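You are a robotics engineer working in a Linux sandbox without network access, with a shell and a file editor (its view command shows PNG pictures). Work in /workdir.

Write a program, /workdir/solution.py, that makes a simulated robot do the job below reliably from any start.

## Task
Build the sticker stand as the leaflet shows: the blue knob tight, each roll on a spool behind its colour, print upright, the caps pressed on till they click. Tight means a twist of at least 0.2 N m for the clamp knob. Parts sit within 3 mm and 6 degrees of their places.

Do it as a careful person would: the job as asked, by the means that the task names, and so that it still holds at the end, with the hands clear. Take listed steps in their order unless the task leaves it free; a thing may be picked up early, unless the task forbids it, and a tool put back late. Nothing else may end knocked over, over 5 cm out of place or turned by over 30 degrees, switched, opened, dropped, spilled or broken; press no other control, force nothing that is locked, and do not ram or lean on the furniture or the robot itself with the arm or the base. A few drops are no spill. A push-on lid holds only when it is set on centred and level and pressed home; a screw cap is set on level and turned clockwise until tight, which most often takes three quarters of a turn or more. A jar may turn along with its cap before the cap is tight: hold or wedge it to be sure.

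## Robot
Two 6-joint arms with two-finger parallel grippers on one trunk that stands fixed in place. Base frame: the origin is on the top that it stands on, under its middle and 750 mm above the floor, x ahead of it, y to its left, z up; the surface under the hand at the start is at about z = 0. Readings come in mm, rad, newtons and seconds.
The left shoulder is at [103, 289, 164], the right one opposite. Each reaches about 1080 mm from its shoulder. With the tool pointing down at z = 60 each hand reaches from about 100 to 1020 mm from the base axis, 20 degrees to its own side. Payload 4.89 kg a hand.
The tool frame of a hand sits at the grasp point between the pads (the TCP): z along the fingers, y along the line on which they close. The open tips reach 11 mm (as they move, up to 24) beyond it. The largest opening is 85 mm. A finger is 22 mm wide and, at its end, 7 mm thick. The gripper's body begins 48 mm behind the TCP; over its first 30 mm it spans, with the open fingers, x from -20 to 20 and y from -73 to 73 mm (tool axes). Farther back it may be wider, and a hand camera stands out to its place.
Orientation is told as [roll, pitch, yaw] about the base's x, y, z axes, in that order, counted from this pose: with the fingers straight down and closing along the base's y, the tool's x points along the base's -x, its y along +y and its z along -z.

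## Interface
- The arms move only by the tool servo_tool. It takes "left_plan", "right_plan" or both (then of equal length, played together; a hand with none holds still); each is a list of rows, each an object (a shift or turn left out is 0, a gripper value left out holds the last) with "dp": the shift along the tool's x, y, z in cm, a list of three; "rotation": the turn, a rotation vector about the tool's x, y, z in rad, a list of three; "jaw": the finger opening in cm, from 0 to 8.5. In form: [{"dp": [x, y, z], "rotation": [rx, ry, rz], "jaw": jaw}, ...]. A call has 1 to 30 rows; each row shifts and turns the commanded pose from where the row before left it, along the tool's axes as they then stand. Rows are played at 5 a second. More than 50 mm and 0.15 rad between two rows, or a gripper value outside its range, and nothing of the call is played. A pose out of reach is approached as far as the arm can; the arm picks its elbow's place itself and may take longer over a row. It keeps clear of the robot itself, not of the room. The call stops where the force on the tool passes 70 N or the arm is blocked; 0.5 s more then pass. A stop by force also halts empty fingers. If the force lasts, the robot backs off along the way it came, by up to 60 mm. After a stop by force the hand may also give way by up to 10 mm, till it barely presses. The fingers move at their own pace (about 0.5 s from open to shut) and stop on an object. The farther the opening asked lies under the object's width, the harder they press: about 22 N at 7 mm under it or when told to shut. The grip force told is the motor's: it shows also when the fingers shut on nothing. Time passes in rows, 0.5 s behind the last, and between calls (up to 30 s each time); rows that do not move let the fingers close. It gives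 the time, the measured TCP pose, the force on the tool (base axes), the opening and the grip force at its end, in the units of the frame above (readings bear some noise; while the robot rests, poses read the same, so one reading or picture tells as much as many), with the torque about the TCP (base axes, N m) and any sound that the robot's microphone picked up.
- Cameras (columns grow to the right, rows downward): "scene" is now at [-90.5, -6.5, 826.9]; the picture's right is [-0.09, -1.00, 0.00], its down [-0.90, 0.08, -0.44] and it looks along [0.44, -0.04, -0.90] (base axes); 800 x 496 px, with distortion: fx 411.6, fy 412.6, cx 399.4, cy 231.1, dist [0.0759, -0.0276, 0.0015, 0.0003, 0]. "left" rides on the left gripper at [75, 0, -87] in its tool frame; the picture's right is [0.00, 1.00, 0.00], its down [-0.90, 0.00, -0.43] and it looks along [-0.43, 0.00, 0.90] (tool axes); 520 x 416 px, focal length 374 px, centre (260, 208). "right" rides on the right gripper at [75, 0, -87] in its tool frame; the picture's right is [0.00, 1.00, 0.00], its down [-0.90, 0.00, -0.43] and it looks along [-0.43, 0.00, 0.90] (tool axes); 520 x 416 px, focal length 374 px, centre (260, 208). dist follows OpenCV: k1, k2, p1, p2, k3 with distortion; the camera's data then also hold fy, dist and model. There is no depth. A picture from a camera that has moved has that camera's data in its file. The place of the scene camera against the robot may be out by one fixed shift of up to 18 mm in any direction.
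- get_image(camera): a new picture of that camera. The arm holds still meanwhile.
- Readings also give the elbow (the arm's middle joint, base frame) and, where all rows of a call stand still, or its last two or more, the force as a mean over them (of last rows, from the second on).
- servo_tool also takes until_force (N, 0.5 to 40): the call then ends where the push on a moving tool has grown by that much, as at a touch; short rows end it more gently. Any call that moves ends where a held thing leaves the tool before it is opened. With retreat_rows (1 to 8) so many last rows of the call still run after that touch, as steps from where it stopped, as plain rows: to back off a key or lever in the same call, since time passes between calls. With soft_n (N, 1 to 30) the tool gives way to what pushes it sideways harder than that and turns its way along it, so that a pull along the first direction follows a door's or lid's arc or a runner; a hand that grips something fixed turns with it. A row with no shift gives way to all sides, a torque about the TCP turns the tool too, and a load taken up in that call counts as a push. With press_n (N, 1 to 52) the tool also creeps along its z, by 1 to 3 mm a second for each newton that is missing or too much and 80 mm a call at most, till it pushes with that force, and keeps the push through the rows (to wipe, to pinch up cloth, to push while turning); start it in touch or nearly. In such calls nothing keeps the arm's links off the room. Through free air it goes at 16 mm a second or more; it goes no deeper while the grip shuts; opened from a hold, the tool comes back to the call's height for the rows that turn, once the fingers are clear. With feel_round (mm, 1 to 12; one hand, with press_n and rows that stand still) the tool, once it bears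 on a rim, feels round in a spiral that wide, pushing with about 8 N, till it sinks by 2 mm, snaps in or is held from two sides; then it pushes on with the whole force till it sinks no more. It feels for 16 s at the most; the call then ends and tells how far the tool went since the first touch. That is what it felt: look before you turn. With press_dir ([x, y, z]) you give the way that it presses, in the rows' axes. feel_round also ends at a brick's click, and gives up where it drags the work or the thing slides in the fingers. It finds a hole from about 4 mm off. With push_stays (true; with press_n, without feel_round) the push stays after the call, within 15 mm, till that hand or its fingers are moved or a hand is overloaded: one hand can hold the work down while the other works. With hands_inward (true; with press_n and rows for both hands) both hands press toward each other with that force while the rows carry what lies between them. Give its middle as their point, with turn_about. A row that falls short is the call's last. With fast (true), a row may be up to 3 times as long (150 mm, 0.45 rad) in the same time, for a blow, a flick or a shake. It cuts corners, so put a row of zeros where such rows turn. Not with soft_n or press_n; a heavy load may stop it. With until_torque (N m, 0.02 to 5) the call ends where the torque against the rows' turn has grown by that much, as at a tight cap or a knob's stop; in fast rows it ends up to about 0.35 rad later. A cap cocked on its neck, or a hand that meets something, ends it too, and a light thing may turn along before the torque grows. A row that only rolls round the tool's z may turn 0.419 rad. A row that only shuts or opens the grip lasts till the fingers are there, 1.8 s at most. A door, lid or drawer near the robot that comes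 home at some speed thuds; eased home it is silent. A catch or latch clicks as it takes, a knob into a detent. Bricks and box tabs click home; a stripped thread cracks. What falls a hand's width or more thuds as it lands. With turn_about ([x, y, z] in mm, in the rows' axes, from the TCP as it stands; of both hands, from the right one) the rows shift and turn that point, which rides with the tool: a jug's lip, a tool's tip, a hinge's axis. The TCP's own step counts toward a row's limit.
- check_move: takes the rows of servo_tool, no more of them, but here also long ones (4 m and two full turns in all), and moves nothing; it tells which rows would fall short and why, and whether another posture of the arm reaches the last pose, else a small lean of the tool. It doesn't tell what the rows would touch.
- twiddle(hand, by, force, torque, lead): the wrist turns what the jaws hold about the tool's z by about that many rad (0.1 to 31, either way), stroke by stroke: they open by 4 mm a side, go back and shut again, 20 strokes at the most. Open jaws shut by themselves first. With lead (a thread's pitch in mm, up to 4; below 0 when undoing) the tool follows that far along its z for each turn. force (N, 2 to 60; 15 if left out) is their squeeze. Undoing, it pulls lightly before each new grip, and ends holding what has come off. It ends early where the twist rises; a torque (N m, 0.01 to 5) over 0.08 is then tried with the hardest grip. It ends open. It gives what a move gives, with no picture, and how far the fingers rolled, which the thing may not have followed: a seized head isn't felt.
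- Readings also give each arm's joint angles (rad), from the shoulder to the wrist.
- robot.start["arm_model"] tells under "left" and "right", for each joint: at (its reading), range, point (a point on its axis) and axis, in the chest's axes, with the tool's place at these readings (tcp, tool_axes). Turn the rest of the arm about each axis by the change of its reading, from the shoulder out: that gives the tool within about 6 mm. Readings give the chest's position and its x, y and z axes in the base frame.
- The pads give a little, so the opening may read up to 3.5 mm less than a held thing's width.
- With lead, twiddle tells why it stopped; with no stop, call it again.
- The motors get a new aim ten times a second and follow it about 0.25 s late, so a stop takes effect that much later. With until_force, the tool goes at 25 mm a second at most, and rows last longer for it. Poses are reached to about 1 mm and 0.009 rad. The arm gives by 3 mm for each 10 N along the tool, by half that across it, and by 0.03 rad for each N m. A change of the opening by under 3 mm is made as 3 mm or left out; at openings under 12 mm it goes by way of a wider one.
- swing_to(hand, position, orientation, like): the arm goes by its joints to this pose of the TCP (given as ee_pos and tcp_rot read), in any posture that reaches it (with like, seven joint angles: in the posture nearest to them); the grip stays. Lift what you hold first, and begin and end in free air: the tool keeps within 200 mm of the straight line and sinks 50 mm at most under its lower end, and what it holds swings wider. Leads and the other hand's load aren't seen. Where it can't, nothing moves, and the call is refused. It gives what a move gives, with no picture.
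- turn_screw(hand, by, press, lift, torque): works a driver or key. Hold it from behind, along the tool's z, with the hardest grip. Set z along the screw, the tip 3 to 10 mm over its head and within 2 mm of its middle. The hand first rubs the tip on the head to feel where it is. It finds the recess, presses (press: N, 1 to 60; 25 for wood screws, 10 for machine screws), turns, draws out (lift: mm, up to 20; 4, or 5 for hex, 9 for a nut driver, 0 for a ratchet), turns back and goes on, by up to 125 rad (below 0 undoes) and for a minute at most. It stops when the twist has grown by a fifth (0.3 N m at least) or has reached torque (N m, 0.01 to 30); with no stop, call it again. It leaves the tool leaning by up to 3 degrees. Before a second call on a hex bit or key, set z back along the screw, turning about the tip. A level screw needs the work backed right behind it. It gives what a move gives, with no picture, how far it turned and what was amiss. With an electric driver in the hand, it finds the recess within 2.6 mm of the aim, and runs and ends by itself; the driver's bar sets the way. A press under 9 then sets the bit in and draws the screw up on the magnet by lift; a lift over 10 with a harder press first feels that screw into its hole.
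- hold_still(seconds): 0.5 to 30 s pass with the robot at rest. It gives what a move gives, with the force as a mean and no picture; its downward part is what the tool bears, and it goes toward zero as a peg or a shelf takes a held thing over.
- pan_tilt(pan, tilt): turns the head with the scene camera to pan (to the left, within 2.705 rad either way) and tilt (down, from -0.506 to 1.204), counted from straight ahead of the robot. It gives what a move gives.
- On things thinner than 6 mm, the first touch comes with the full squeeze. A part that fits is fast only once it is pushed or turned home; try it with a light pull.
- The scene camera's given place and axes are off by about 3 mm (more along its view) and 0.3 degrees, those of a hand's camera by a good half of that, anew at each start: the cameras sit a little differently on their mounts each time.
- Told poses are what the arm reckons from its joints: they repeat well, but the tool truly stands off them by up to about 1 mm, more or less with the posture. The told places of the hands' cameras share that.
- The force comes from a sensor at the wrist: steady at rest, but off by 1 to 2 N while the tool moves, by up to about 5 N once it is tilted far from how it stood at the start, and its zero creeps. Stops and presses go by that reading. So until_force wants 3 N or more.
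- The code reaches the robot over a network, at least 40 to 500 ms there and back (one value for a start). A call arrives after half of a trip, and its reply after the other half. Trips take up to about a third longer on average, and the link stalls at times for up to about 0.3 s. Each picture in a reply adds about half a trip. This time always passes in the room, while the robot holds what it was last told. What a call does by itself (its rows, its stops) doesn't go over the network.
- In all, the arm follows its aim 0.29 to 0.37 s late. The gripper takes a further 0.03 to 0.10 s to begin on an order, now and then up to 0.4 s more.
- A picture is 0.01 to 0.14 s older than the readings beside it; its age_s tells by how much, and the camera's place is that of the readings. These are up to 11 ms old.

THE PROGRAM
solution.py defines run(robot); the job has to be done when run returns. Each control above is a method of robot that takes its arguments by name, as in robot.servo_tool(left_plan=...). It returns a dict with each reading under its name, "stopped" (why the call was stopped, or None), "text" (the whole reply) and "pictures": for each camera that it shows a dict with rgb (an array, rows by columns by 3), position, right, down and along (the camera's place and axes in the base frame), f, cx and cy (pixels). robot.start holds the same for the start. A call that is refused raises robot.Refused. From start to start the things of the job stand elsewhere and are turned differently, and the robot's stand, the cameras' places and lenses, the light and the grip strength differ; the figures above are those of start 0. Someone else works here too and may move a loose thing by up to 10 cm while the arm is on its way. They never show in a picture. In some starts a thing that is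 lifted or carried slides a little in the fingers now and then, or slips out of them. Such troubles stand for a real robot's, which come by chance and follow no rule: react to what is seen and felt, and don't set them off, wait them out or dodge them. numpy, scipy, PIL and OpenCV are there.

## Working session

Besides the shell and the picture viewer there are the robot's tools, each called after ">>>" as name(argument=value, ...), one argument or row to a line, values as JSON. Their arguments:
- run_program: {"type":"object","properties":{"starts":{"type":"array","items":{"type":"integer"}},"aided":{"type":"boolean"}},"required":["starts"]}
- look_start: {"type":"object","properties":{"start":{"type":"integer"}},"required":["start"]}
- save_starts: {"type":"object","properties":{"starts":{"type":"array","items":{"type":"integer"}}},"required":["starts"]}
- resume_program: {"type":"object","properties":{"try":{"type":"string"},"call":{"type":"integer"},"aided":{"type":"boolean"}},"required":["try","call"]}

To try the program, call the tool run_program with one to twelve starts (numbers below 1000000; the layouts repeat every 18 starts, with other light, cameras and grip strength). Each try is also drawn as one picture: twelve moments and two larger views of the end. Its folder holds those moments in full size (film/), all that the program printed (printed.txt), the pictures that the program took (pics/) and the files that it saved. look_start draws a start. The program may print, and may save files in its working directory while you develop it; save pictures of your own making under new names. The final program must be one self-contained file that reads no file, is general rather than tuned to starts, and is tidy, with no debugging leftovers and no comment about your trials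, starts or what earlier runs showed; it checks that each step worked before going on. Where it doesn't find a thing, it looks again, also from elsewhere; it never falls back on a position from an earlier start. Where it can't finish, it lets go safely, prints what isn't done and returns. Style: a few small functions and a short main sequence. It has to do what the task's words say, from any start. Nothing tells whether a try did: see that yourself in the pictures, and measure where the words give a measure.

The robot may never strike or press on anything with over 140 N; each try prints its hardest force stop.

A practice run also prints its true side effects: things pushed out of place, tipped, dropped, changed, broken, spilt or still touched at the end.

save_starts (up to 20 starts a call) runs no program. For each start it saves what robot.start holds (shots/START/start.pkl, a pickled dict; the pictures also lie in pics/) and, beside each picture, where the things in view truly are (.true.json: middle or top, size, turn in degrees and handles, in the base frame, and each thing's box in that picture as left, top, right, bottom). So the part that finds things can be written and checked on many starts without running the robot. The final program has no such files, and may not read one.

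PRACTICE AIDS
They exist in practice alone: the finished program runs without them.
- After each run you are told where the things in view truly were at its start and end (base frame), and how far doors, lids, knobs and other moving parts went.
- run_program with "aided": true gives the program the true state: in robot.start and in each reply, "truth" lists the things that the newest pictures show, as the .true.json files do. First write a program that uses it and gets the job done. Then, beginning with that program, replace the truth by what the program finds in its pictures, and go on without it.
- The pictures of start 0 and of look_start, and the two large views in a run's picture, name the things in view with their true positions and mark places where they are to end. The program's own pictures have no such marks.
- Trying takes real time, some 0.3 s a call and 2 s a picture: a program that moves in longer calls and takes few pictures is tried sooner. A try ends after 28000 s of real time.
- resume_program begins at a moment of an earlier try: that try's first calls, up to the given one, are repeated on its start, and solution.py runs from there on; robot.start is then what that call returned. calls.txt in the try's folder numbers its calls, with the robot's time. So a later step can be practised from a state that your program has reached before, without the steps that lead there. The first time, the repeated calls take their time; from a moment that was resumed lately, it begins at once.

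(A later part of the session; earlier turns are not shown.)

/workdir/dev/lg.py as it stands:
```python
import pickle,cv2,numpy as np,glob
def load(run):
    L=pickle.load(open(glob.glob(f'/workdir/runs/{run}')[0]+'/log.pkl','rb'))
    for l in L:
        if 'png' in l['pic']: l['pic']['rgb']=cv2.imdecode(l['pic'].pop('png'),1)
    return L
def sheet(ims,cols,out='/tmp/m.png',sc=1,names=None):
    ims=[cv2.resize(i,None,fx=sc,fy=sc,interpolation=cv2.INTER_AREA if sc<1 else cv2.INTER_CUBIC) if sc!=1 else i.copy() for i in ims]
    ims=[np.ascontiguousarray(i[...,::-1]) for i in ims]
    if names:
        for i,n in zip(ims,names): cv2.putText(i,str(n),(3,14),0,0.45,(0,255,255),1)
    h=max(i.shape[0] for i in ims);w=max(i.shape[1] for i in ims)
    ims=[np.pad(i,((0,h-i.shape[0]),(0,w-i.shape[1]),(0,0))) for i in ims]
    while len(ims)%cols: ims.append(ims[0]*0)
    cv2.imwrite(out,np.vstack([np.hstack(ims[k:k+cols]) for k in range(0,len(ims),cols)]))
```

>>> run_program(
  starts=[965001,975014,985003,995011,705007,715005,725016,735002,745000,755008,765017,775013],
)

```text
start 965001: the program ran to its end; ended at 979 s after 571 calls; force stops 0; side effects: none; picture: runs/058_start965001/film.png
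truly, at the start (base frame, mm): roll spool middle [360.0, 200.0, 32.0], turned -90.0 degrees; red sticker roll middle [365.0, -370.0, 28.0], turned -90.0 degrees; roll spool middle [235.0, 205.0, 32.0], turned -90.0 degrees; yellow sticker roll middle [298.0, -270.0, 28.0], turned 154.0 degrees; roll spool middle [300.0, 310.0, 32.0], turned -90.0 degrees; green sticker roll middle [394.0, -277.0, 28.0], turned 110.0 degrees; guide bar middle [188.0, -40.0, 34.0], turned -90.0 degrees; spindle cap middle [200.0, -275.0, 19.0], turned -90.0 degrees; spindle cap middle [205.0, -350.0, 19.0], turned -90.0 degrees; spindle cap middle [295.0, -347.0, 19.0], turned -108.0 degrees; clamp knob middle [200.0, 295.0, 17.0], turned -90.0 degrees; leaflet middle [545.0, -40.0, 133.0], turned -90.0 degrees; sticker stand base middle [320.0, -40.0, 45.0], turned -90.0 degrees; sticker kit board middle [295.0, -40.0, 19.0], turned -90.0 degrees
truly, at the end (base frame, mm): roll spool middle [355.0, -140.0, 47.0], turned -90.0 degrees; red sticker roll middle [354.0, 60.0, 47.0], turned -90.0 degrees; roll spool middle [354.0, -40.0, 47.0], turned -90.0 degrees; yellow sticker roll middle [355.0, -41.0, 47.0], turned 154.0 degrees; roll spool middle [355.0, 60.0, 47.0], turned -90.0 degrees; green sticker roll middle [355.0, -140.0, 47.0], turned 110.0 degrees; guide bar middle [264.0, -40.0, 46.0], turned -90.0 degrees; spindle cap middle [355.0, 60.0, 81.0], turned -90.0 degrees; spindle cap middle [355.0, -140.0, 81.0], turned -69.0 degrees; spindle cap middle [355.0, -40.0, 81.0], turned -108.0 degrees; clamp knob middle [265.0, -40.0, 41.0], turned -111.0 degrees; leaflet middle [545.0, -40.0, 133.0], turned -90.0 degrees; sticker stand base middle [320.0, -40.0, 45.0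], turned -90.0 degrees; sticker kit board middle [295.0, -40.0, 19.0], turned -90.0 degrees
guide bar: it has to be set down and gripped anew
guide bar: it has to be set down and gripped anew
guide bar: it has to be set down and gripped anew
guide bar: it has to be set down and gripped anew
guide bar: it has to be set down and gripped anew
guide bar: it has to be set down and gripped anew
guide bar: it has to be set down and gripped anew
guide bar: it has to be set down and gripped anew
guide bar: it has to be set down and gripped anew
The sticker stand is built.

start 975014: the program ran to its end; ended at 674 s after 366 calls; force stops 0; side effects: none; picture: runs/058_start975014/film.png
truly, at the start (base frame, mm): roll spool middle [360.0, 200.0, 32.0], turned -90.0 degrees; red sticker roll middle [365.0, -370.0, 28.0], turned -90.0 degrees; roll spool middle [235.0, 205.0, 32.0], turned -90.0 degrees; yellow sticker roll middle [285.0, -275.0, 28.0], turned -90.0 degrees; roll spool middle [300.0, 310.0, 32.0], turned -90.0 degrees; green sticker roll middle [380.0, -275.0, 28.0], turned -90.0 degrees; guide bar middle [188.0, -40.0, 34.0], turned -90.0 degrees; spindle cap middle [200.0, -275.0, 19.0], turned -90.0 degrees; spindle cap middle [205.0, -350.0, 19.0], turned -90.0 degrees; spindle cap middle [280.0, -365.0, 19.0], turned -90.0 degrees; clamp knob middle [200.0, 295.0, 17.0], turned -90.0 degrees; leaflet middle [545.0, -40.0, 133.0], turned -90.0 degrees; sticker stand base middle [320.0, -40.0, 45.0], turned -90.0 degrees; sticker kit board middle [295.0, -40.0, 19.0], turned -90.0 degrees
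truly, at the end (base frame, mm): roll spool middle [355.0, -40.0, 47.0], turned -87.0 degrees; red sticker roll middle [355.0, 60.0, 47.0], turned -90.0 degrees; roll spool middle [356.0, -140.0, 47.0], turned -89.0 degrees; yellow sticker roll middle [356.0, -40.0, 47.0], turned -90.0 degrees; roll spool middle [355.0, 60.0, 47.0], turned -90.0 degrees; green sticker roll middle [356.0, -140.0, 47.0], turned -90.0 degrees; guide bar middle [266.0, -40.0, 46.0], turned -90.0 degrees; spindle cap middle [355.0, 60.0, 81.0], turned -90.0 degrees; spindle cap middle [355.0, -140.0, 81.0], turned -69.0 degrees; spindle cap middle [355.0, -40.0, 81.0], turned -90.0 degrees; clamp knob middle [265.0, -41.0, 41.0], turned -117.0 degrees; leaflet middle [545.0, -40.0, 133.0], turned -90.0 degrees; sticker stand base middle [320.0, -40.0, 45.0], turned -90.0 degrees; sticker kit board middle [295.0, -40.0, 19.0], turned -90.0 degrees
spool: it is not where it was
The sticker stand is built.

start 985003: the program ran to its end; ended at 740 s after 370 calls; force stops 0; side effects: none; picture: runs/058_start985003/film.png
truly, at the start (base frame, mm): roll spool middle [360.0, 200.0, 32.0], turned -90.0 degrees; red sticker roll middle [380.0, -380.0, 28.0], turned -31.0 degrees; roll spool middle [235.0, 205.0, 32.0], turned -90.0 degrees; yellow sticker roll middle [285.0, -275.0, 28.0], turned -90.0 degrees; roll spool middle [300.0, 310.0, 32.0], turned -90.0 degrees; green sticker roll middle [380.0, -275.0, 28.0], turned -90.0 degrees; guide bar middle [188.0, -40.0, 34.0], turned -90.0 degrees; spindle cap middle [200.0, -275.0, 19.0], turned -90.0 degrees; spindle cap middle [205.0, -350.0, 19.0], turned -90.0 degrees; spindle cap middle [276.0,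 -384.0, 19.0], turned 8.0 degrees; leaflet middle [545.0, -40.0, 133.0], turned -90.0 degrees; sticker stand base middle [320.0, -40.0, 45.0], turned -90.0 degrees; sticker kit board middle [295.0, -40.0, 19.0], turned -90.0 degrees
truly, at the end (base frame, mm): roll spool middle [355.0, -140.0, 47.0], turned -90.0 degrees; red sticker roll middle [354.0, 60.0, 47.0], turned -30.0 degrees; roll spool middle [355.0, -40.0, 47.0], turned -90.0 degrees; yellow sticker roll middle [354.0, -40.0, 47.0], turned -90.0 degrees; roll spool middle [355.0, 60.0, 47.0], turned -90.0 degrees; green sticker roll middle [355.0, -141.0, 47.0], turned -90.0 degrees; guide bar middle [265.0, -41.0, 46.0], turned -90.0 degrees; spindle cap middle [354.0, 60.0, 81.0], turned -90.0 degrees; spindle cap middle [355.0, -40.0, 81.0], turned -69.0 degrees; spindle cap middle [355.0, -140.0, 81.0], turned 5.0 degrees; clamp knob middle [265.0, -41.0, 41.0], turned -120.0 degrees; leaflet middle [545.0, -40.0, 133.0], turned -90.0 degrees; sticker stand base middle [320.0, -40.0, 45.0], turned -90.0 degrees; sticker kit board middle [295.0, -40.0, 19.0], turned -90.0 degrees
cap: it has to be set down and gripped anew
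The sticker stand is built.

start 995011: the program ran to its end; ended at 726 s after 336 calls; force stops 0; side effects: none; picture: runs/058_start995011/film.png
truly, at the start (base frame, mm): roll spool middle [360.0, 200.0, 32.0], turned -90.0 degrees; red sticker roll middle [380.0, -380.0, 28.0], turned -31.0 degrees; roll spool middle [235.0, 205.0, 32.0], turned -90.0 degrees; yellow sticker roll middle [285.0, -275.0, 28.0], turned -90.0 degrees; roll spool middle [300.0, 310.0, 32.0], turned -90.0 degrees; green sticker roll middle [380.0, -275.0, 28.0], turned -90.0 degrees; guide bar middle [188.0, -40.0, 34.0], turned -90.0 degrees; spindle cap middle [200.0, -275.0, 19.0], turned -90.0 degrees; spindle cap middle [205.0, -350.0, 19.0], turned -90.0 degrees; spindle cap middle [276.0, -384.0, 19.0], turned 8.0 degrees; clamp knob middle [200.0, 295.0, 17.0], turned -90.0 degrees; leaflet middle [545.0, -40.0, 133.0], turned -90.0 degrees; sticker stand base middle [320.0, -40.0, 45.0], turned -90.0 degrees; sticker kit board middle [295.0, -40.0, 19.0], turned -90.0 degrees
truly, at the end (base frame, mm): roll spool middle [355.0, -140.0, 47.0], turned -90.0 degrees; red sticker roll middle [356.0, 60.0, 47.0], turned -30.0 degrees; roll spool middle [355.0, -40.0, 47.0], turned -90.0 degrees; yellow sticker roll middle [356.0, -40.0, 47.0], turned -90.0 degrees; roll spool middle [355.0, 60.0, 47.0], turned -90.0 degrees; green sticker roll middle [355.0, -141.0, 47.0], turned -90.0 degrees; guide bar middle [264.0, -40.0, 46.0], turned -90.0 degrees; spindle cap middle [355.0, 60.0, 81.0], turned -90.0 degrees; spindle cap middle [355.0, -40.0, 81.0], turned -69.0 degrees; spindle cap middle [355.0, -140.0, 81.0], turned 8.0 degrees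; clamp knob middle [265.0, -40.0, 41.0], turned -104.0 degrees; leaflet middle [545.0, -40.0, 133.0], turned -90.0 degrees; sticker stand base middle [320.0, -40.0, 45.0], turned -90.0 degrees; sticker kit board middle [295.0, -40.0, 19.0], turned -90.0 degrees
The sticker stand is built.

start 705007: the program ran to its end; ended at 660 s after 562 calls; force stops 0; side effects: none; picture: runs/058_start705007/film.png
truly, at the start (base frame, mm): roll spool middle [360.0, 200.0, 32.0], turned -90.0 degrees; red sticker roll middle [365.0, -370.0, 28.0], turned -90.0 degrees; roll spool middle [235.0, 205.0, 32.0], turned -90.0 degrees; yellow sticker roll middle [285.0, -275.0, 28.0], turned -90.0 degrees; roll spool middle [300.0, 310.0, 32.0], turned -90.0 degrees; green sticker roll middle [380.0, -275.0, 28.0], turned -90.0 degrees; guide bar middle [188.0, -40.0, 34.0], turned -90.0 degrees; spindle cap middle [200.0, -275.0, 19.0], turned -90.0 degrees; spindle cap middle [205.0, -350.0, 19.0], turned -90.0 degrees; spindle cap middle [280.0, -365.0, 19.0], turned -90.0 degrees; clamp knob middle [200.0, 295.0, 17.0], turned -90.0 degrees; leaflet middle [545.0, -40.0, 133.0], turned -90.0 degrees; sticker stand base middle [320.0, -40.0, 45.0], turned -90.0 degrees; sticker kit board middle [295.0, -40.0, 19.0], turned -90.0 degrees
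truly, at the end (base frame, mm): roll spool middle [360.0, 200.0, 32.0], turned -90.0 degrees; red sticker roll middle [365.0, -370.0, 28.0], turned -90.0 degrees; roll spool middle [235.0, 205.0, 32.0], turned -90.0 degrees; roll spool middle [300.0, 310.0, 32.0], turned -90.0 degrees; green sticker roll middle [380.0, -275.0, 28.0], turned -90.0 degrees; guide bar middle [265.0, -41.0, 46.0], turned -90.0 degrees; spindle cap middle [205.0, -350.0, 19.0], turned -90.0 degrees; spindle cap middle [280.0, -365.0, 19.0], turned -90.0 degrees; clamp knob middle [186.0, 320.0, 17.0], turned 105.0 degrees; sticker stand base middle [320.0, -40.0, 45.0], turned -90.0 degrees; sticker kit board middle [295.0, -40.0, 19.0], turned -90.0 degrees
guide bar: it slipped out of the fingers
guide bar: it slipped out of the fingers
clamp knob: it is not where it was
clamp knob: it has to be set down and gripped anew
clamp knob: it is not where it was
clamp knob: it has to be set down and gripped anew
clamp knob: it has to be set down and gripped anew
clamp knob: it has to be set down and gripped anew
clamp knob: it has to be set down and gripped anew
clamp knob: it is not where it was
clamp knob: it has to be set down and gripped anew
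clamp knob: it is not where it was
clamp knob: it has to be set down and gripped anew
clamp knob: it has to be set down and gripped anew
Stopped: the clamp knob could not be fitted. Not fitted: clamp knob, spool, spool, spool, red roll, yellow roll, green roll, cap, cap, cap.

start 715005: the program ran to its end; ended at 657 s after 337 calls; force stops 0; side effects: none; picture: runs/058_start715005/film.png
truly, at the start (base frame, mm): roll spool middle [360.0, 200.0, 32.0], turned -90.0 degrees; red sticker roll middle [365.0, -370.0, 28.0], turned -90.0 degrees; roll spool middle [235.0, 205.0, 32.0], turned -90.0 degrees; yellow sticker roll middle [285.0, -275.0, 28.0], turned -90.0 degrees; roll spool middle [300.0, 310.0, 32.0], turned -90.0 degrees; green sticker roll middle [380.0, -275.0, 28.0], turned -90.0 degrees; guide bar middle [188.0, -40.0, 34.0], turned -90.0 degrees; spindle cap middle [200.0, -275.0, 19.0], turned -90.0 degrees; spindle cap middle [280.0, -365.0, 19.0], turned -90.0 degrees; clamp knob middle [200.0, 295.0, 17.0], turned -90.0 degrees
truly, at the end (base frame, mm): roll spool middle [355.0, -140.0, 47.0], turned -90.0 degrees; red sticker roll middle [355.0, 60.0, 47.0], turned -90.0 degrees; roll spool middle [355.0, -40.0, 47.0], turned -90.0 degrees; yellow sticker roll middle [355.0, -41.0, 47.0], turned -90.0 degrees; roll spool middle [355.0, 60.0, 47.0], turned -90.0 degrees; green sticker roll middle [355.0, -141.0, 47.0], turned -90.0 degrees; guide bar middle [265.0, -40.0, 46.0], turned -90.0 degrees; spindle cap middle [355.0, 60.0, 81.0], turned -90.0 degrees; spindle cap middle [355.0, -140.0, 81.0], turned -70.0 degrees; spindle cap middle [355.0, -40.0, 81.0], turned -90.0 degrees; clamp knob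 middle [265.0, -40.0, 41.0], turned -116.0 degrees; leaflet middle [545.0, -40.0, 133.0], turned -90.0 degrees; sticker stand base middle [320.0, -40.0, 45.0], turned -90.0 degrees; sticker kit board middle [295.0, -40.0, 19.0], turned -90.0 degrees
The sticker stand is built.

start 725016: the program ran to its end; ended at 695 s after 375 calls; force stops 0; side effects: none; picture: runs/058_start725016/film.png
truly, at the start (base frame, mm): roll spool middle [360.0, 150.0, 32.0], turned -90.0 degrees; red sticker roll middle [365.0, -420.0, 28.0], turned -90.0 degrees; roll spool middle [235.0, 155.0, 32.0], turned -90.0 degrees; yellow sticker roll middle [285.0, -325.0, 28.0], turned -90.0 degrees; roll spool middle [300.0, 260.0, 32.0], turned -90.0 degrees; green sticker roll middle [380.0, -325.0, 28.0], turned -90.0 degrees; guide bar middle [188.0, -90.0, 34.0], turned -90.0 degrees; spindle cap middle [200.0, -325.0, 19.0], turned -90.0 degrees; spindle cap middle [205.0, -400.0, 19.0], turned -90.0 degrees; spindle cap middle [280.0, -415.0, 19.0], turned -90.0 degrees; clamp knob middle [200.0, 245.0, 17.0], turned -90.0 degrees; leaflet middle [545.0, -90.0, 133.0], turned -90.0 degrees; sticker stand base middle [320.0, -90.0, 45.0], turned -90.0 degrees; sticker kit board middle [295.0, -90.0, 19.0], turned -90.0 degrees
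truly, at the end (base frame, mm): roll spool middle [355.0, -190.0, 47.0], turned -90.0 degrees; red sticker roll middle [354.0, 10.0, 47.0], turned -90.0 degrees; roll spool middle [355.0, -90.0, 47.0], turned -96.0 degrees; yellow sticker roll middle [355.0, -90.0, 47.0], turned -90.0 degrees; roll spool middle [355.0, 10.0, 47.0], turned -90.0 degrees; green sticker roll middle [355.0, -190.0, 47.0], turned -90.0 degrees; guide bar middle [264.0, -91.0, 46.0], turned -90.0 degrees; spindle cap middle [354.0, 10.0, 81.0], turned -90.0 degrees; spindle cap middle [355.0, -190.0, 81.0], turned -136.0 degrees; spindle cap middle [355.0, -90.0, 81.0], turned -81.0 degrees; clamp knob middle [265.0, -90.0, 41.0], turned -129.0 degrees; leaflet middle [545.0, -90.0, 133.0], turned -90.0 degrees; sticker stand base middle [320.0, -90.0, 45.0], turned -90.0 degrees; sticker kit board middle [295.0, -90.0, 19.0], turned -90.0 degrees
cap: it slipped out of the fingers
The sticker stand is built.

start 735002: the program ran to its end; ended at 726 s after 368 calls; force stops 0; side effects: none; picture: runs/058_start735002/film.png
truly, at the start (base frame, mm): roll spool middle [360.0, 200.0, 32.0], turned -90.0 degrees; red sticker roll middle [365.0, -370.0, 28.0], turned -90.0 degrees; roll spool middle [235.0, 205.0, 32.0], turned -90.0 degrees; yellow sticker roll middle [285.0, -275.0, 28.0], turned -90.0 degrees; roll spool middle [300.0, 310.0, 32.0], turned -90.0 degrees; green sticker roll middle [380.0, -275.0, 28.0], turned -90.0 degrees; guide bar middle [188.0, -40.0, 34.0], turned -90.0 degrees; spindle cap middle [200.0, -275.0, 19.0], turned -90.0 degrees; spindle cap middle [280.0, -365.0, 19.0], turned -90.0 degrees; clamp knob middle [200.0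, 295.0, 17.0], turned -90.0 degrees
truly, at the end (base frame, mm): roll spool middle [356.0, -40.0, 47.0], turned -80.0 degrees; red sticker roll middle [356.0, 59.0, 47.0], turned -90.0 degrees; roll spool middle [356.0, -140.0, 47.0], turned -90.0 degrees; yellow sticker roll middle [356.0, -40.0, 47.0], turned -90.0 degrees; roll spool middle [356.0, 59.0, 47.0], turned -90.0 degrees; green sticker roll middle [357.0, -141.0, 47.0], turned -90.0 degrees; guide bar middle [265.0, -41.0, 46.0], turned -90.0 degrees; spindle cap middle [355.0, 59.0, 81.0], turned -90.0 degrees; spindle cap middle [356.0, -141.0, 81.0], turned -68.0 degrees; spindle cap middle [355.0, -41.0, 81.0], turned -90.0 degrees; clamp knob middle [265.0, -41.0, 41.0], turned -119.0 degrees; leaflet middle [545.0, -40.0, 133.0], turned -90.0 degrees; sticker stand base middle [320.0, -41.0, 45.0], turned -90.0 degrees; sticker kit board middle [295.0, -40.0, 19.0], turned -90.0 degrees
spool: it is not where it was
The sticker stand is built.

start 745000: the program ran to its end; ended at 676 s after 342 calls; force stops 0; side effects: none; picture: runs/058_start745000/film.png
truly, at the start (base frame, mm): roll spool middle [360.0, 200.0, 32.0], turned -90.0 degrees; red sticker roll middle [377.0, -366.0, 28.0], turned 35.0 degrees; roll spool middle [235.0, 205.0, 32.0], turned -90.0 degrees; yellow sticker roll middle [285.0, -275.0, 28.0], turned -90.0 degrees; roll spool middle [300.0, 310.0, 32.0], turned -90.0 degrees; green sticker roll middle [380.0, -275.0, 28.0], turned -90.0 degrees; guide bar middle [105.0, -6.0, 26.0], turned -94.0 degrees; spindle cap middle [200.0, -275.0, 19.0], turned -90.0 degrees; spindle cap middle [280.0, -365.0, 19.0], turned -90.0 degrees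; clamp knob middle [200.0, 295.0, 17.0], turned -90.0 degrees
truly, at the end (base frame, mm): roll spool middle [355.0, -140.0, 47.0], turned -90.0 degrees; red sticker roll middle [354.0, 60.0, 47.0], turned 34.0 degrees; roll spool middle [355.0, -40.0, 47.0], turned -90.0 degrees; yellow sticker roll middle [355.0, -40.0, 47.0], turned -90.0 degrees; roll spool middle [354.0, 60.0, 47.0], turned -90.0 degrees; green sticker roll middle [356.0, -141.0, 47.0], turned -90.0 degrees; guide bar middle [264.0, -40.0, 46.0], turned -90.0 degrees; spindle cap middle [354.0, 60.0, 81.0], turned -90.0 degrees; spindle cap middle [355.0, -140.0, 81.0], turned -69.0 degrees; spindle cap middle [354.0, -40.0, 81.0], turned -90.0 degrees; clamp knob middle [264.0, -41.0, 41.0], turned -143.0 degrees; leaflet middle [545.0, -40.0, 133.0], turned -90.0 degrees; sticker stand base middle [319.0, -40.0, 45.0], turned -90.0 degrees; sticker kit board middle [295.0, -40.0, 19.0], turned -90.0 degrees
The sticker stand is built.

start 755008: the program ran to its end; ended at 599 s after 341 calls; force stops 0; side effects: none; picture: runs/058_start755008/film.png
truly, at the start (base frame, mm): roll spool middle [360.0, 200.0, 32.0], turned -90.0 degrees; red sticker roll middle [377.0, -366.0, 28.0], turned 35.0 degrees; roll spool middle [235.0, 205.0, 32.0], turned -90.0 degrees; yellow sticker roll middle [285.0, -275.0, 28.0], turned -90.0 degrees; roll spool middle [300.0, 310.0, 32.0], turned -90.0 degrees; green sticker roll middle [380.0, -275.0, 28.0], turned -90.0 degrees; guide bar middle [105.0, -6.0, 26.0], turned -94.0 degrees; spindle cap middle [200.0, -275.0, 19.0], turned -90.0 degrees; spindle cap middle [205.0, -350.0, 19.0], turned -90.0 degrees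; spindle cap middle [280.0, -365.0, 19.0], turned -90.0 degrees; clamp knob middle [200.0, 295.0, 17.0], turned -90.0 degrees; leaflet middle [545.0, -40.0, 133.0], turned -90.0 degrees; sticker stand base middle [320.0, -40.0, 45.0], turned -90.0 degrees; sticker kit board middle [295.0, -40.0, 19.0], turned -90.0 degrees
truly, at the end (base frame, mm): roll spool middle [355.0, -141.0, 47.0], turned -95.0 degrees; red sticker roll middle [355.0, 60.0, 47.0], turned 34.0 degrees; roll spool middle [355.0, -40.0, 47.0], turned -90.0 degrees; yellow sticker roll middle [355.0, -40.0, 47.0], turned -95.0 degrees; roll spool middle [355.0, 60.0, 47.0], turned -90.0 degrees; green sticker roll middle [355.0, -141.0, 47.0], turned -90.0 degrees; guide bar middle [265.0, -40.0, 46.0], turned -90.0 degrees; spindle cap middle [355.0, 60.0, 81.0], turned -90.0 degrees; spindle cap middle [355.0, -140.0, 81.0], turned -69.0 degrees; spindle cap middle [355.0, -40.0, 81.0], turned -90.0 degrees; clamp knob middle [265.0, -40.0, 41.0], turned -117.0 degrees; leaflet middle [545.0, -40.0, 133.0], turned -90.0 degrees; sticker stand base middle [320.0, -40.0, 45.0], turned -90.0 degrees; sticker kit board middle [295.0, -40.0, 19.0], turned -90.0 degrees
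The sticker stand is built.

start 765017: the program ran to its end; ended at 840 s after 568 calls; force stops 0; side effects: none; picture: runs/058_start765017/film.png
truly, at the start (base frame, mm): roll spool middle [360.0, 200.0, 32.0], turned -90.0 degrees; red sticker roll middle [365.0, -370.0, 28.0], turned -90.0 degrees; roll spool middle [235.0, 205.0, 32.0], turned -90.0 degrees; yellow sticker roll middle [276.0, -287.0, 28.0], turned 103.0 degrees; roll spool middle [300.0, 310.0, 32.0], turned -90.0 degrees; green sticker roll middle [374.0, -268.0, 28.0], turned -170.0 degrees; guide bar middle [115.0, -21.0, 26.0], turned -94.0 degrees; spindle cap middle [200.0, -275.0, 19.0], turned -90.0 degrees; spindle cap middle [205.0, -350.0, 19.0], turned -90.0 degrees; spindle cap middle [267.0, -378.0, 19.0], turned 32.0 degrees; leaflet middle [545.0, -40.0, 133.0], turned -90.0 degrees; sticker stand base middle [320.0, -40.0, 45.0], turned -90.0 degrees; sticker kit board middle [295.0, -40.0, 19.0], turned -90.0 degrees
truly, at the end (base frame, mm): roll spool middle [356.0, -140.0, 47.0], turned -90.0 degrees; red sticker roll middle [356.0, 59.0, 47.0], turned -90.0 degrees; roll spool middle [356.0, -40.0, 47.0], turned -90.0 degrees; yellow sticker roll middle [356.0, -40.0, 47.0], turned 103.0 degrees; roll spool middle [356.0, 60.0, 47.0], turned -74.0 degrees; green sticker roll middle [356.0, -141.0, 47.0], turned -177.0 degrees; guide bar middle [266.0, -40.0, 46.0], turned -90.0 degrees; spindle cap middle [355.0, 60.0, 81.0], turned -125.0 degrees; spindle cap middle [355.0, -40.0, 81.0], turned -69.0 degrees; spindle cap middle [356.0, -140.0, 81.0], turned 32.0 degrees; clamp knob middle [265.0, -40.0, 41.0], turned -119.0 degrees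; leaflet middle [545.0, -40.0, 133.0], turned -90.0 degrees; sticker stand base middle [320.0, -40.0, 45.0], turned -90.0 degrees; sticker kit board middle [295.0, -40.0, 19.0], turned -90.0 degrees
spool: it slipped out of the fingers
spool: it slipped out of the fingers
spool: it has to be set down and gripped anew
spool: it slipped out of the fingers
green roll: it slipped out of the fingers
cap: it slipped out of the fingers
The sticker stand is built.

start 775013: the program ran to its end; ended at 625 s after 336 calls; force stops 0; side effects: none; picture: runs/058_start775013/film.png
truly, at the start (base frame, mm): roll spool middle [360.0, 200.0, 32.0], turned -90.0 degrees; red sticker roll middle [365.0, -370.0, 28.0], turned -90.0 degrees; roll spool middle [235.0, 205.0, 32.0], turned -90.0 degrees; yellow sticker roll middle [285.0, -275.0, 28.0], turned -90.0 degrees; roll spool middle [300.0, 310.0, 32.0], turned -90.0 degrees; green sticker roll middle [380.0, -275.0, 28.0], turned -90.0 degrees; guide bar middle [133.0, 26.0, 32.0], turned 105.0 degrees; spindle cap middle [200.0, -275.0, 19.0], turned -90.0 degrees; spindle cap middle [205.0, -350.0, 19.0], turned -90.0 degrees; spindle cap middle [280.0, -365.0, 19.0], turned -90.0 degrees; clamp knob middle [215.0, 304.0, 17.0], turned -96.0 degrees; leaflet middle [549.0, -21.0, 133.0], turned -91.0 degrees; sticker stand base middle [320.0, -40.0, 45.0], turned -90.0 degrees; sticker kit board middle [295.0, -40.0, 19.0], turned -90.0 degrees
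truly, at the end (base frame, mm): roll spool middle [355.0, -140.0, 47.0], turned -90.0 degrees; red sticker roll middle [354.0, 60.0, 47.0], turned -90.0 degrees; roll spool middle [355.0, -40.0, 47.0], turned -90.0 degrees; yellow sticker roll middle [355.0, -40.0, 47.0], turned -90.0 degrees; roll spool middle [355.0, 60.0, 47.0], turned -89.0 degrees; green sticker roll middle [355.0, -141.0, 47.0], turned -90.0 degrees; guide bar middle [265.0, -41.0, 46.0], turned 90.0 degrees; spindle cap middle [355.0, 60.0, 81.0], turned -89.0 degrees; spindle cap middle [355.0, -140.0, 81.0], turned -68.0 degrees; spindle cap middle [355.0, -40.0, 81.0], turned -90.0 degrees; clamp knob middle [265.0, -41.0, 41.0], turned -122.0 degrees; leaflet middle [549.0, -21.0, 133.0], turned -91.0 degrees; sticker stand base middle [320.0, -40.0, 45.0], turned -90.0 degrees; sticker kit board middle [295.0, -40.0, 19.0], turned -90.0 degrees
The sticker stand is built.
```

```bash
cd /workdir/dev; cat t22.py t26.py; ls ../runs/058_start705007 ../runs/058_start705007/pics | head -30; ls ../runs/058_start705007/pics | wc -l; cat ot.py
```

```text
import glob,json,numpy as np,cv2,sys
def cams(s):
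    fs=sorted(glob.glob(f'/workdir/runs/{sys.argv[1]}_start{s}/pics/*.json'),key=lambda s:int(s.split('/')[-1].split('_')[0]))
    return [(f.replace('.json','.png'),json.load(open(f))) for f in fs if 'scene' not in f and 'true' not in f]
def rd(f): return (255*(cv2.imread(f)[::-1,::-1]/255.)**.7).astype(np.uint8)
ims=[]
for s in sys.argv[2:]:
    C=cams(s); P=np.array([c['position'] for f,c in C])
    for i in range(8,len(C)-3):
        if np.hypot(P[i,0]-270,P[i,1])<8 and P[i,2]>300 and abs(P[i+1,2]-237)<5:
            prev=[k for k in range(i) if P[k,2]>300][-1]
            print(s,P[prev:i+4].round().astype(int).tolist())
            for k,n in ((prev,'before'),(i-1,'missed'),(i+2,'after')):
                im=cv2.resize(rd(C[k][0]),(250,200)); cv2.putText(im,f"{s} {n}",(2,14),0,.5,(0,255,255),1); ims.append(im)
cv2.imwrite('/tmp/m.png',np.vstack([np.hstack((ims[i:i+6]+[ims[0]*0]*6)[:6]) for i in range(0,len(ims),6)]))
import glob,json,numpy as np,cv2,sys
run,a,b=sys.argv[1],int(sys.argv[2]),int(sys.argv[3])
fs=sorted(glob.glob(f'/workdir/runs/{run}/pics/*.json'),key=lambda s:int(s.split('/')[-1].split('_')[0]))
C=[(f.replace('.json','.png'),json.load(open(f))) for f in fs if 'scene' not in f and 'true' not in f]
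def rd(f): return (255*(cv2.imread(f)[::-1,::-1]/255.)**.7).astype(np.uint8)
ims=[]
for i,(f,c) in list(enumerate(C))[a:b]:
    print(i,f.split('/')[-1],np.round(c['position']).astype(int).tolist())
    im=cv2.resize(rd(f),(300,240)); cv2.putText(im,f"{i} {f.split('/')[-1][:-4]}",(2,14),0,.5,(0,255,255),1); ims.append(im)
cv2.imwrite(sys.argv[4],np.vstack([np.hstack((ims[i:i+5]+[ims[0]*0]*5)[:5]) for i in range(0,len(ims),5)]))
../runs/058_start705007:
calls.txt
film
film.png
pics
printed.txt
solution.py

../runs/058_start705007/pics:
000_left.json
000_left.png
000_right.json
000_right.png
000_scene.json
000_scene.png
011_right.json
011_right.png
014_right.json
014_right.png
017_right.json
017_right.png
021_right.json
021_right.png
025_right.json
025_right.png
028_right.json
028_right.png
032_right.json
032_right.png
040_right.json
190
"""offline test helpers for the src/ pieces"""
import glob,pickle,time,collections,sys
import numpy as np, cv2
_src=''.join(open(f).read() for f in sorted(glob.glob('/workdir/dev/src/[a-y]_*.py')))
exec(compile(_src,'solution','exec'))
sys.path.insert(0,'/workdir/dev')
from lg import sheet
np.set_printoptions(precision=2,suppress=True,linewidth=200)
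def cached(): return pickle.load(open('/workdir/dev/cache.pkl','rb'))
def camf(p): return frame(p['position'],Rotation.from_matrix(np.transpose([p['right'],p['down'],p['along']])).as_matrix())
def V(l):
    pic=dict(l['pic'],rgb=cv2.imdecode(l['pic']['png'],1)); v=View(pic,camf(pic)@inverse(l['told']),l['mount'],l['w']); v.raw=pic['rgb']; return v
def part_of(name):
    for p,n in ((BAR,'guide bar'),(KNOB,'knob'),(SPOOL,'spool'),(ROLLS[0],'red'),(ROLLS[1],'yellow'),(ROLLS[2],'green'),(CAP,'cap')):
        if n in name: return p
def true_place(t):
    c=t['centre']; bar='guide bar' in t['name']
    if 'base' in t['name']: return frame([c[0],c[1],0],turn([0,0,np.radians(t['yaw']+90)]))
    return frame([c[0],c[1],c[2]-26 if bar else t['foot_top_z'][0]],turn([0,0,np.radians(t['yaw']+90) if bar else 0]))
def true_stand(l):
    b=[t for t in l['truth'] if 'base' in t['name']]
    return true_place(b[0]) if b else None
def closest(l,k):
    c=[t for t in l['truth'] if part_of(t['name']) and k in part_of(t['name']).name]
    return min(c,key=lambda t:np.linalg.norm(np.array(t['centre'])-l['pose'][:3])) if c else None
def overlay(v,shape,place,half=None,gamma=0.6,size=400):
    P,_=v.outline(shape,place); uv=v.project(apply(place,P))
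    if not len(uv): uv=v.project(place[None,:3,3]); half=half or 60
    c=(uv.max(0)+uv.min(0))/2; half=half or int((uv.max(0)-uv.min(0)).max()/2+8); sc=size/2/half
    x0,y0=c-half
    M=np.array([[sc,0,-x0*sc],[0,sc,-y0*sc]])
    im=cv2.warpAffine(v.raw,M,(size,size),flags=cv2.INTER_CUBIC); im=(255*(im/255.)**gamma).astype(np.uint8)
    for q in uv@M[:,:2].T+M[:,2]: cv2.circle(im,(int(round(q[0])),int(round(q[1]))),1,(255,0,255),-1)
    return im[::-1,::-1]
```

View /workdir/runs/058_start705007/film.png

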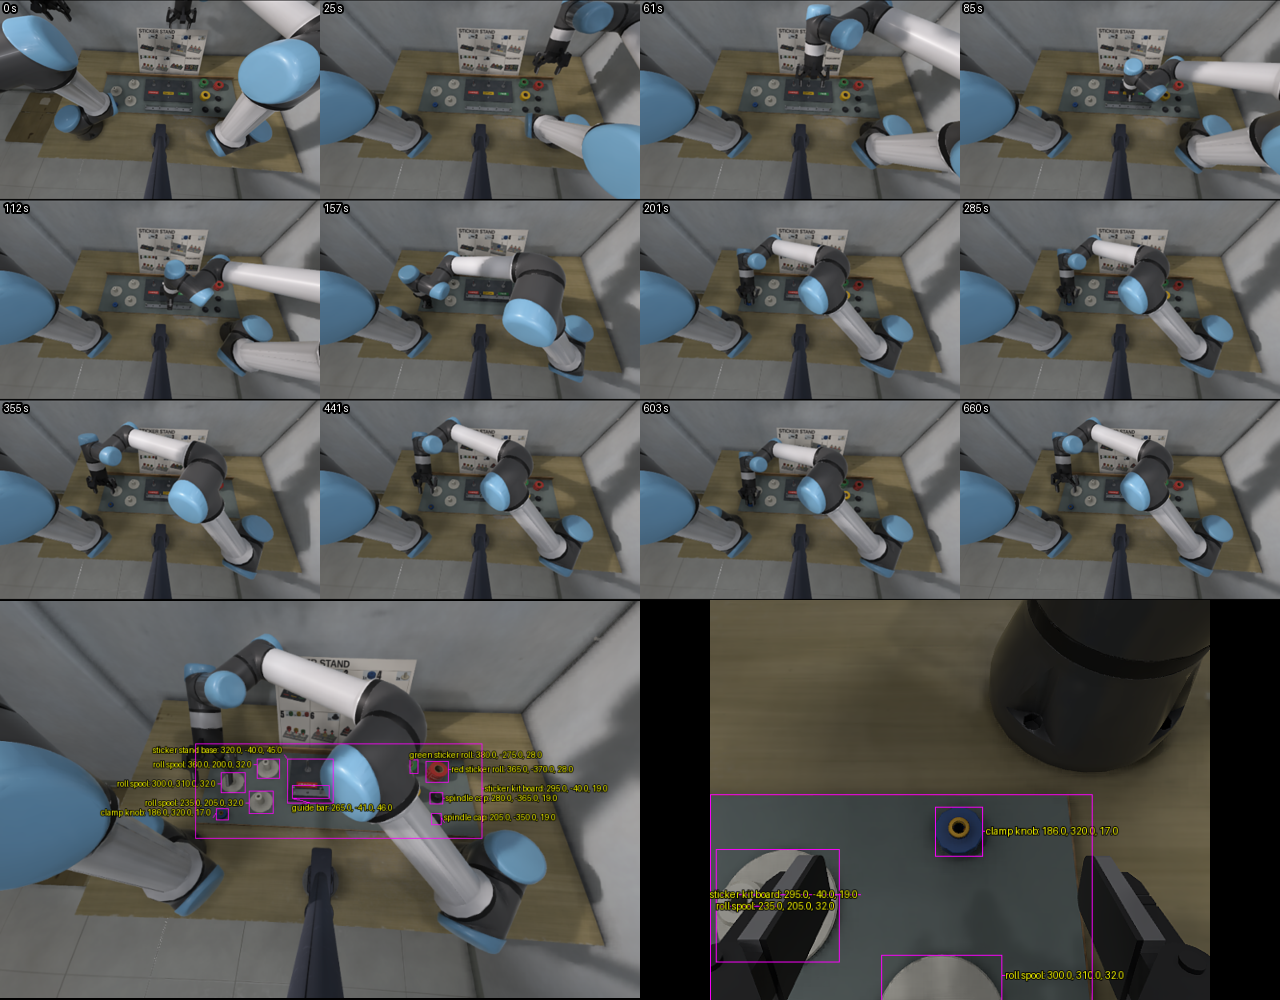

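```bash
cd /workdir/dev; python3 t26.py 058_start705007 20 50 /tmp/a.png | tr '\n' ';'
```

```text
20 097_right.png [204, -116, 223];21 105_right.png [204, -116, 123];22 110_right.png [266, -116, 164];23 114_right.png [266, -116, 135];24 121_right.png [266, -115, 238];25 125_right.png [199, 296, 391];26 128_right.png [200, 221, 222];27 135_right.png [201, 220, 124];28 143_right.png [271, 0, 392];29 146_right.png [267, -115, 239];30 149_right.png [200, 296, 392];31 152_right.png [245, 364, 251];32 156_right.png [245, 289, 222];33 162_right.png [246, 289, 121];34 192_right.png [269, -1, 391];35 195_right.png [266, -115, 239];36 198_right.png [207, 320, 392];37 201_right.png [186, 318, 252];38 205_right.png [186, 242, 223];39 211_right.png [187, 241, 121];40 219_right.png [270, -1, 392];41 221_right.png [266, -115, 238];42 224_right.png [188, 317, 392];43 228_right.png [187, 317, 252];44 231_right.png [186, 242, 223];45 238_right.png [186, 242, 121];46 275_right.png [269, 0, 392];47 277_right.png [266, -115, 238];48 281_right.png [209, 321, 392];49 284_right.png [187, 320, 252];
```

View /tmp/a.png

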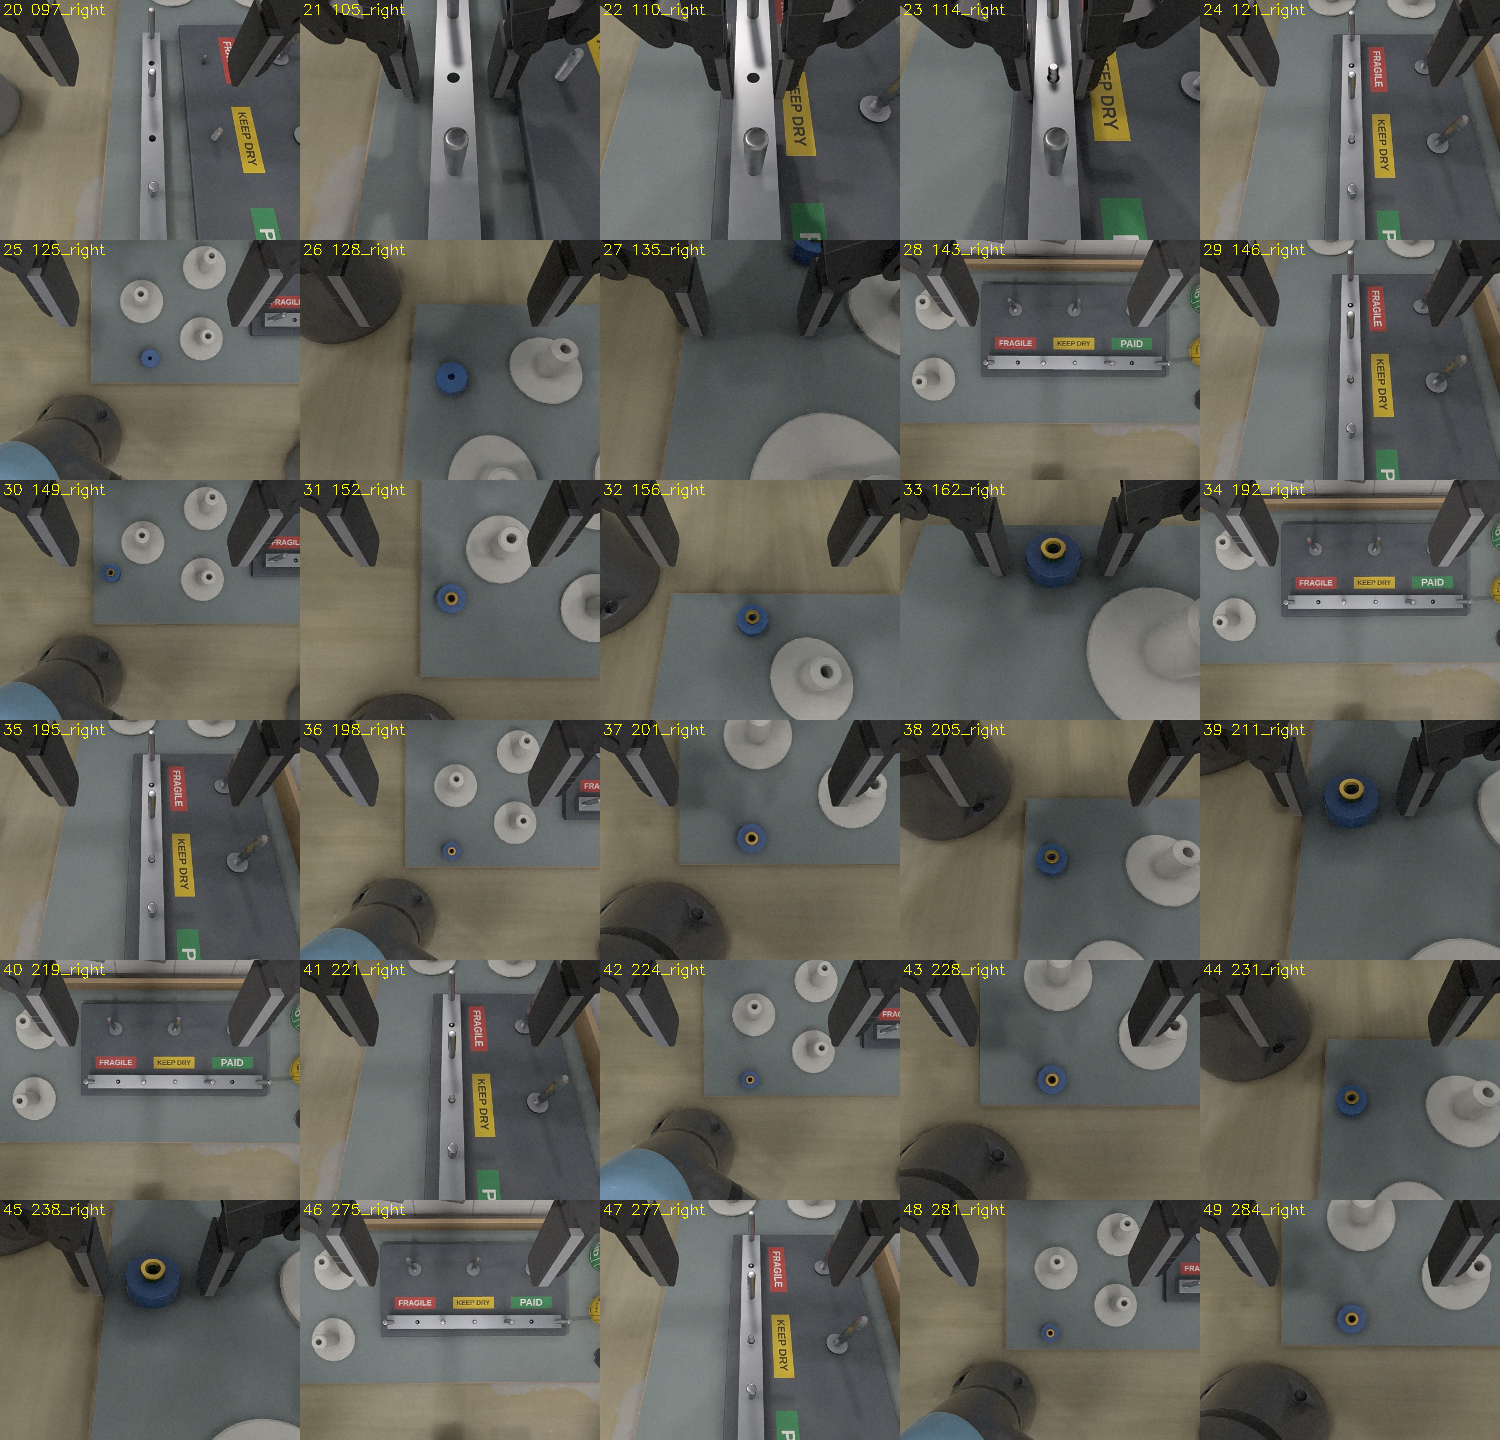

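```bash
cd /workdir/dev; cat t32.py | head -30; cat ../runs/058_start705007/pics/152_right.json; sed -n 128,195p ../runs/058_start705007/calls.txt | tr '\n' ';' | cut -c1-1500
```

```text
from ot import *
for d,idx in [('053_start2013',[10,11,17,40,41]),('052_start2002',[5,6,12]),('051_start2005',[5,6]),('053_start2016',[10,11]),('053_start2014',[10,11]),('053_start2010',[10,11])]+[(f'050_start{s}',[8]) for s in (2002,2003,2004,2007,2001)]:
    L=pickle.load(open(f'/workdir/runs/{d}/log.pkl','rb')); stand=find_labels(V(L[1]))[0]
    for i in idx:
        v=V(L[i]); t=time.time(); T=[x for x in find_parts(v,stand,{BAR}) if x.part is BAR and x.place[0,3]<420]
        print(d[-4:],i,int(L[i]['pose'][2]),f'{time.time()-t:.1f}s',' | '.join(f'{v.scores(BAR_SHAPE,p)[0]:.2f} {apply(p,[0,0,26]).round().astype(int)} t{np.degrees(tilt_of(p)):.0f} low{BAR_SHAPE.lowest(p):.0f}' for _,p in T))
{"position": [244.8, 363.9, 251.2], "right": [0.0004, 1.0, 0.0009], "down": [1.0, -0.0004, 0.0009], "along": [0.0009, 0.0009, -1.0], "f": 373.5, "cx": 260.0, "cy": 208.0, "age_s": 0.027}128 174.9 s check_move;129 178.3 s servo_tool;130 178.4 s get_image;131 178.9 s check_move;132 179.9 s servo_tool;133 181.1 s servo_tool;134 184.2 s servo_tool;135 186.8 s servo_tool;136 186.9 s get_image;137 188.2 s servo_tool;138 189.2 s check_move;139 189.3 s check_move;140 189.4 s check_move;141 189.5 s check_move;142 189.6 s check_move;143 189.7 s check_move;144 189.8 s check_move;145 189.9 s check_move;146 190.0 s check_move;147 190.1 s check_move;148 190.2 s check_move;149 190.3 s check_move;150 190.4 s check_move;151 190.5 s check_move;152 190.6 s check_move;153 190.7 s check_move;154 192.7 s servo_tool;155 196.3 s servo_tool;156 201.0 s servo_tool;157 203.6 s servo_tool;158 204.8 s servo_tool;159 205.9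 s servo_tool;160 207.1 s servo_tool;161 208.5 s servo_tool;162 208.6 s check_move;163 211.2 s servo_tool;164 211.3 s get_image;165 214.8 s servo_tool;166 214.9 s get_image;167 215.2 s check_move;168 218.6 s servo_tool;169 218.7 s get_image;170 221.1 s check_move;171 222.7 s servo_tool;172 222.8 s get_image;173 224.4 s check_move;174 227.8 s servo_tool;175 227.9 s get_image;176 228.4 s check_move;177 229.4 s servo_tool;178 230.6 s servo_tool;179 233.7 s servo_tool;180 236.3 s servo_tool;181 236.4 s get_image;182 237.6 s servo_tool;183 238.8 s servo_tool;184 239.9 s servo_tool;185 241.1 s servo_tool;186 241.2 s check_move;187 244.6 s servo_tool;188 244.7 s get_image;189 248.2 s servo_tool;190 248.3 s get_image;191 248.6 s check_move;192 252.0 s servo_tool;193 252.1 s get
```

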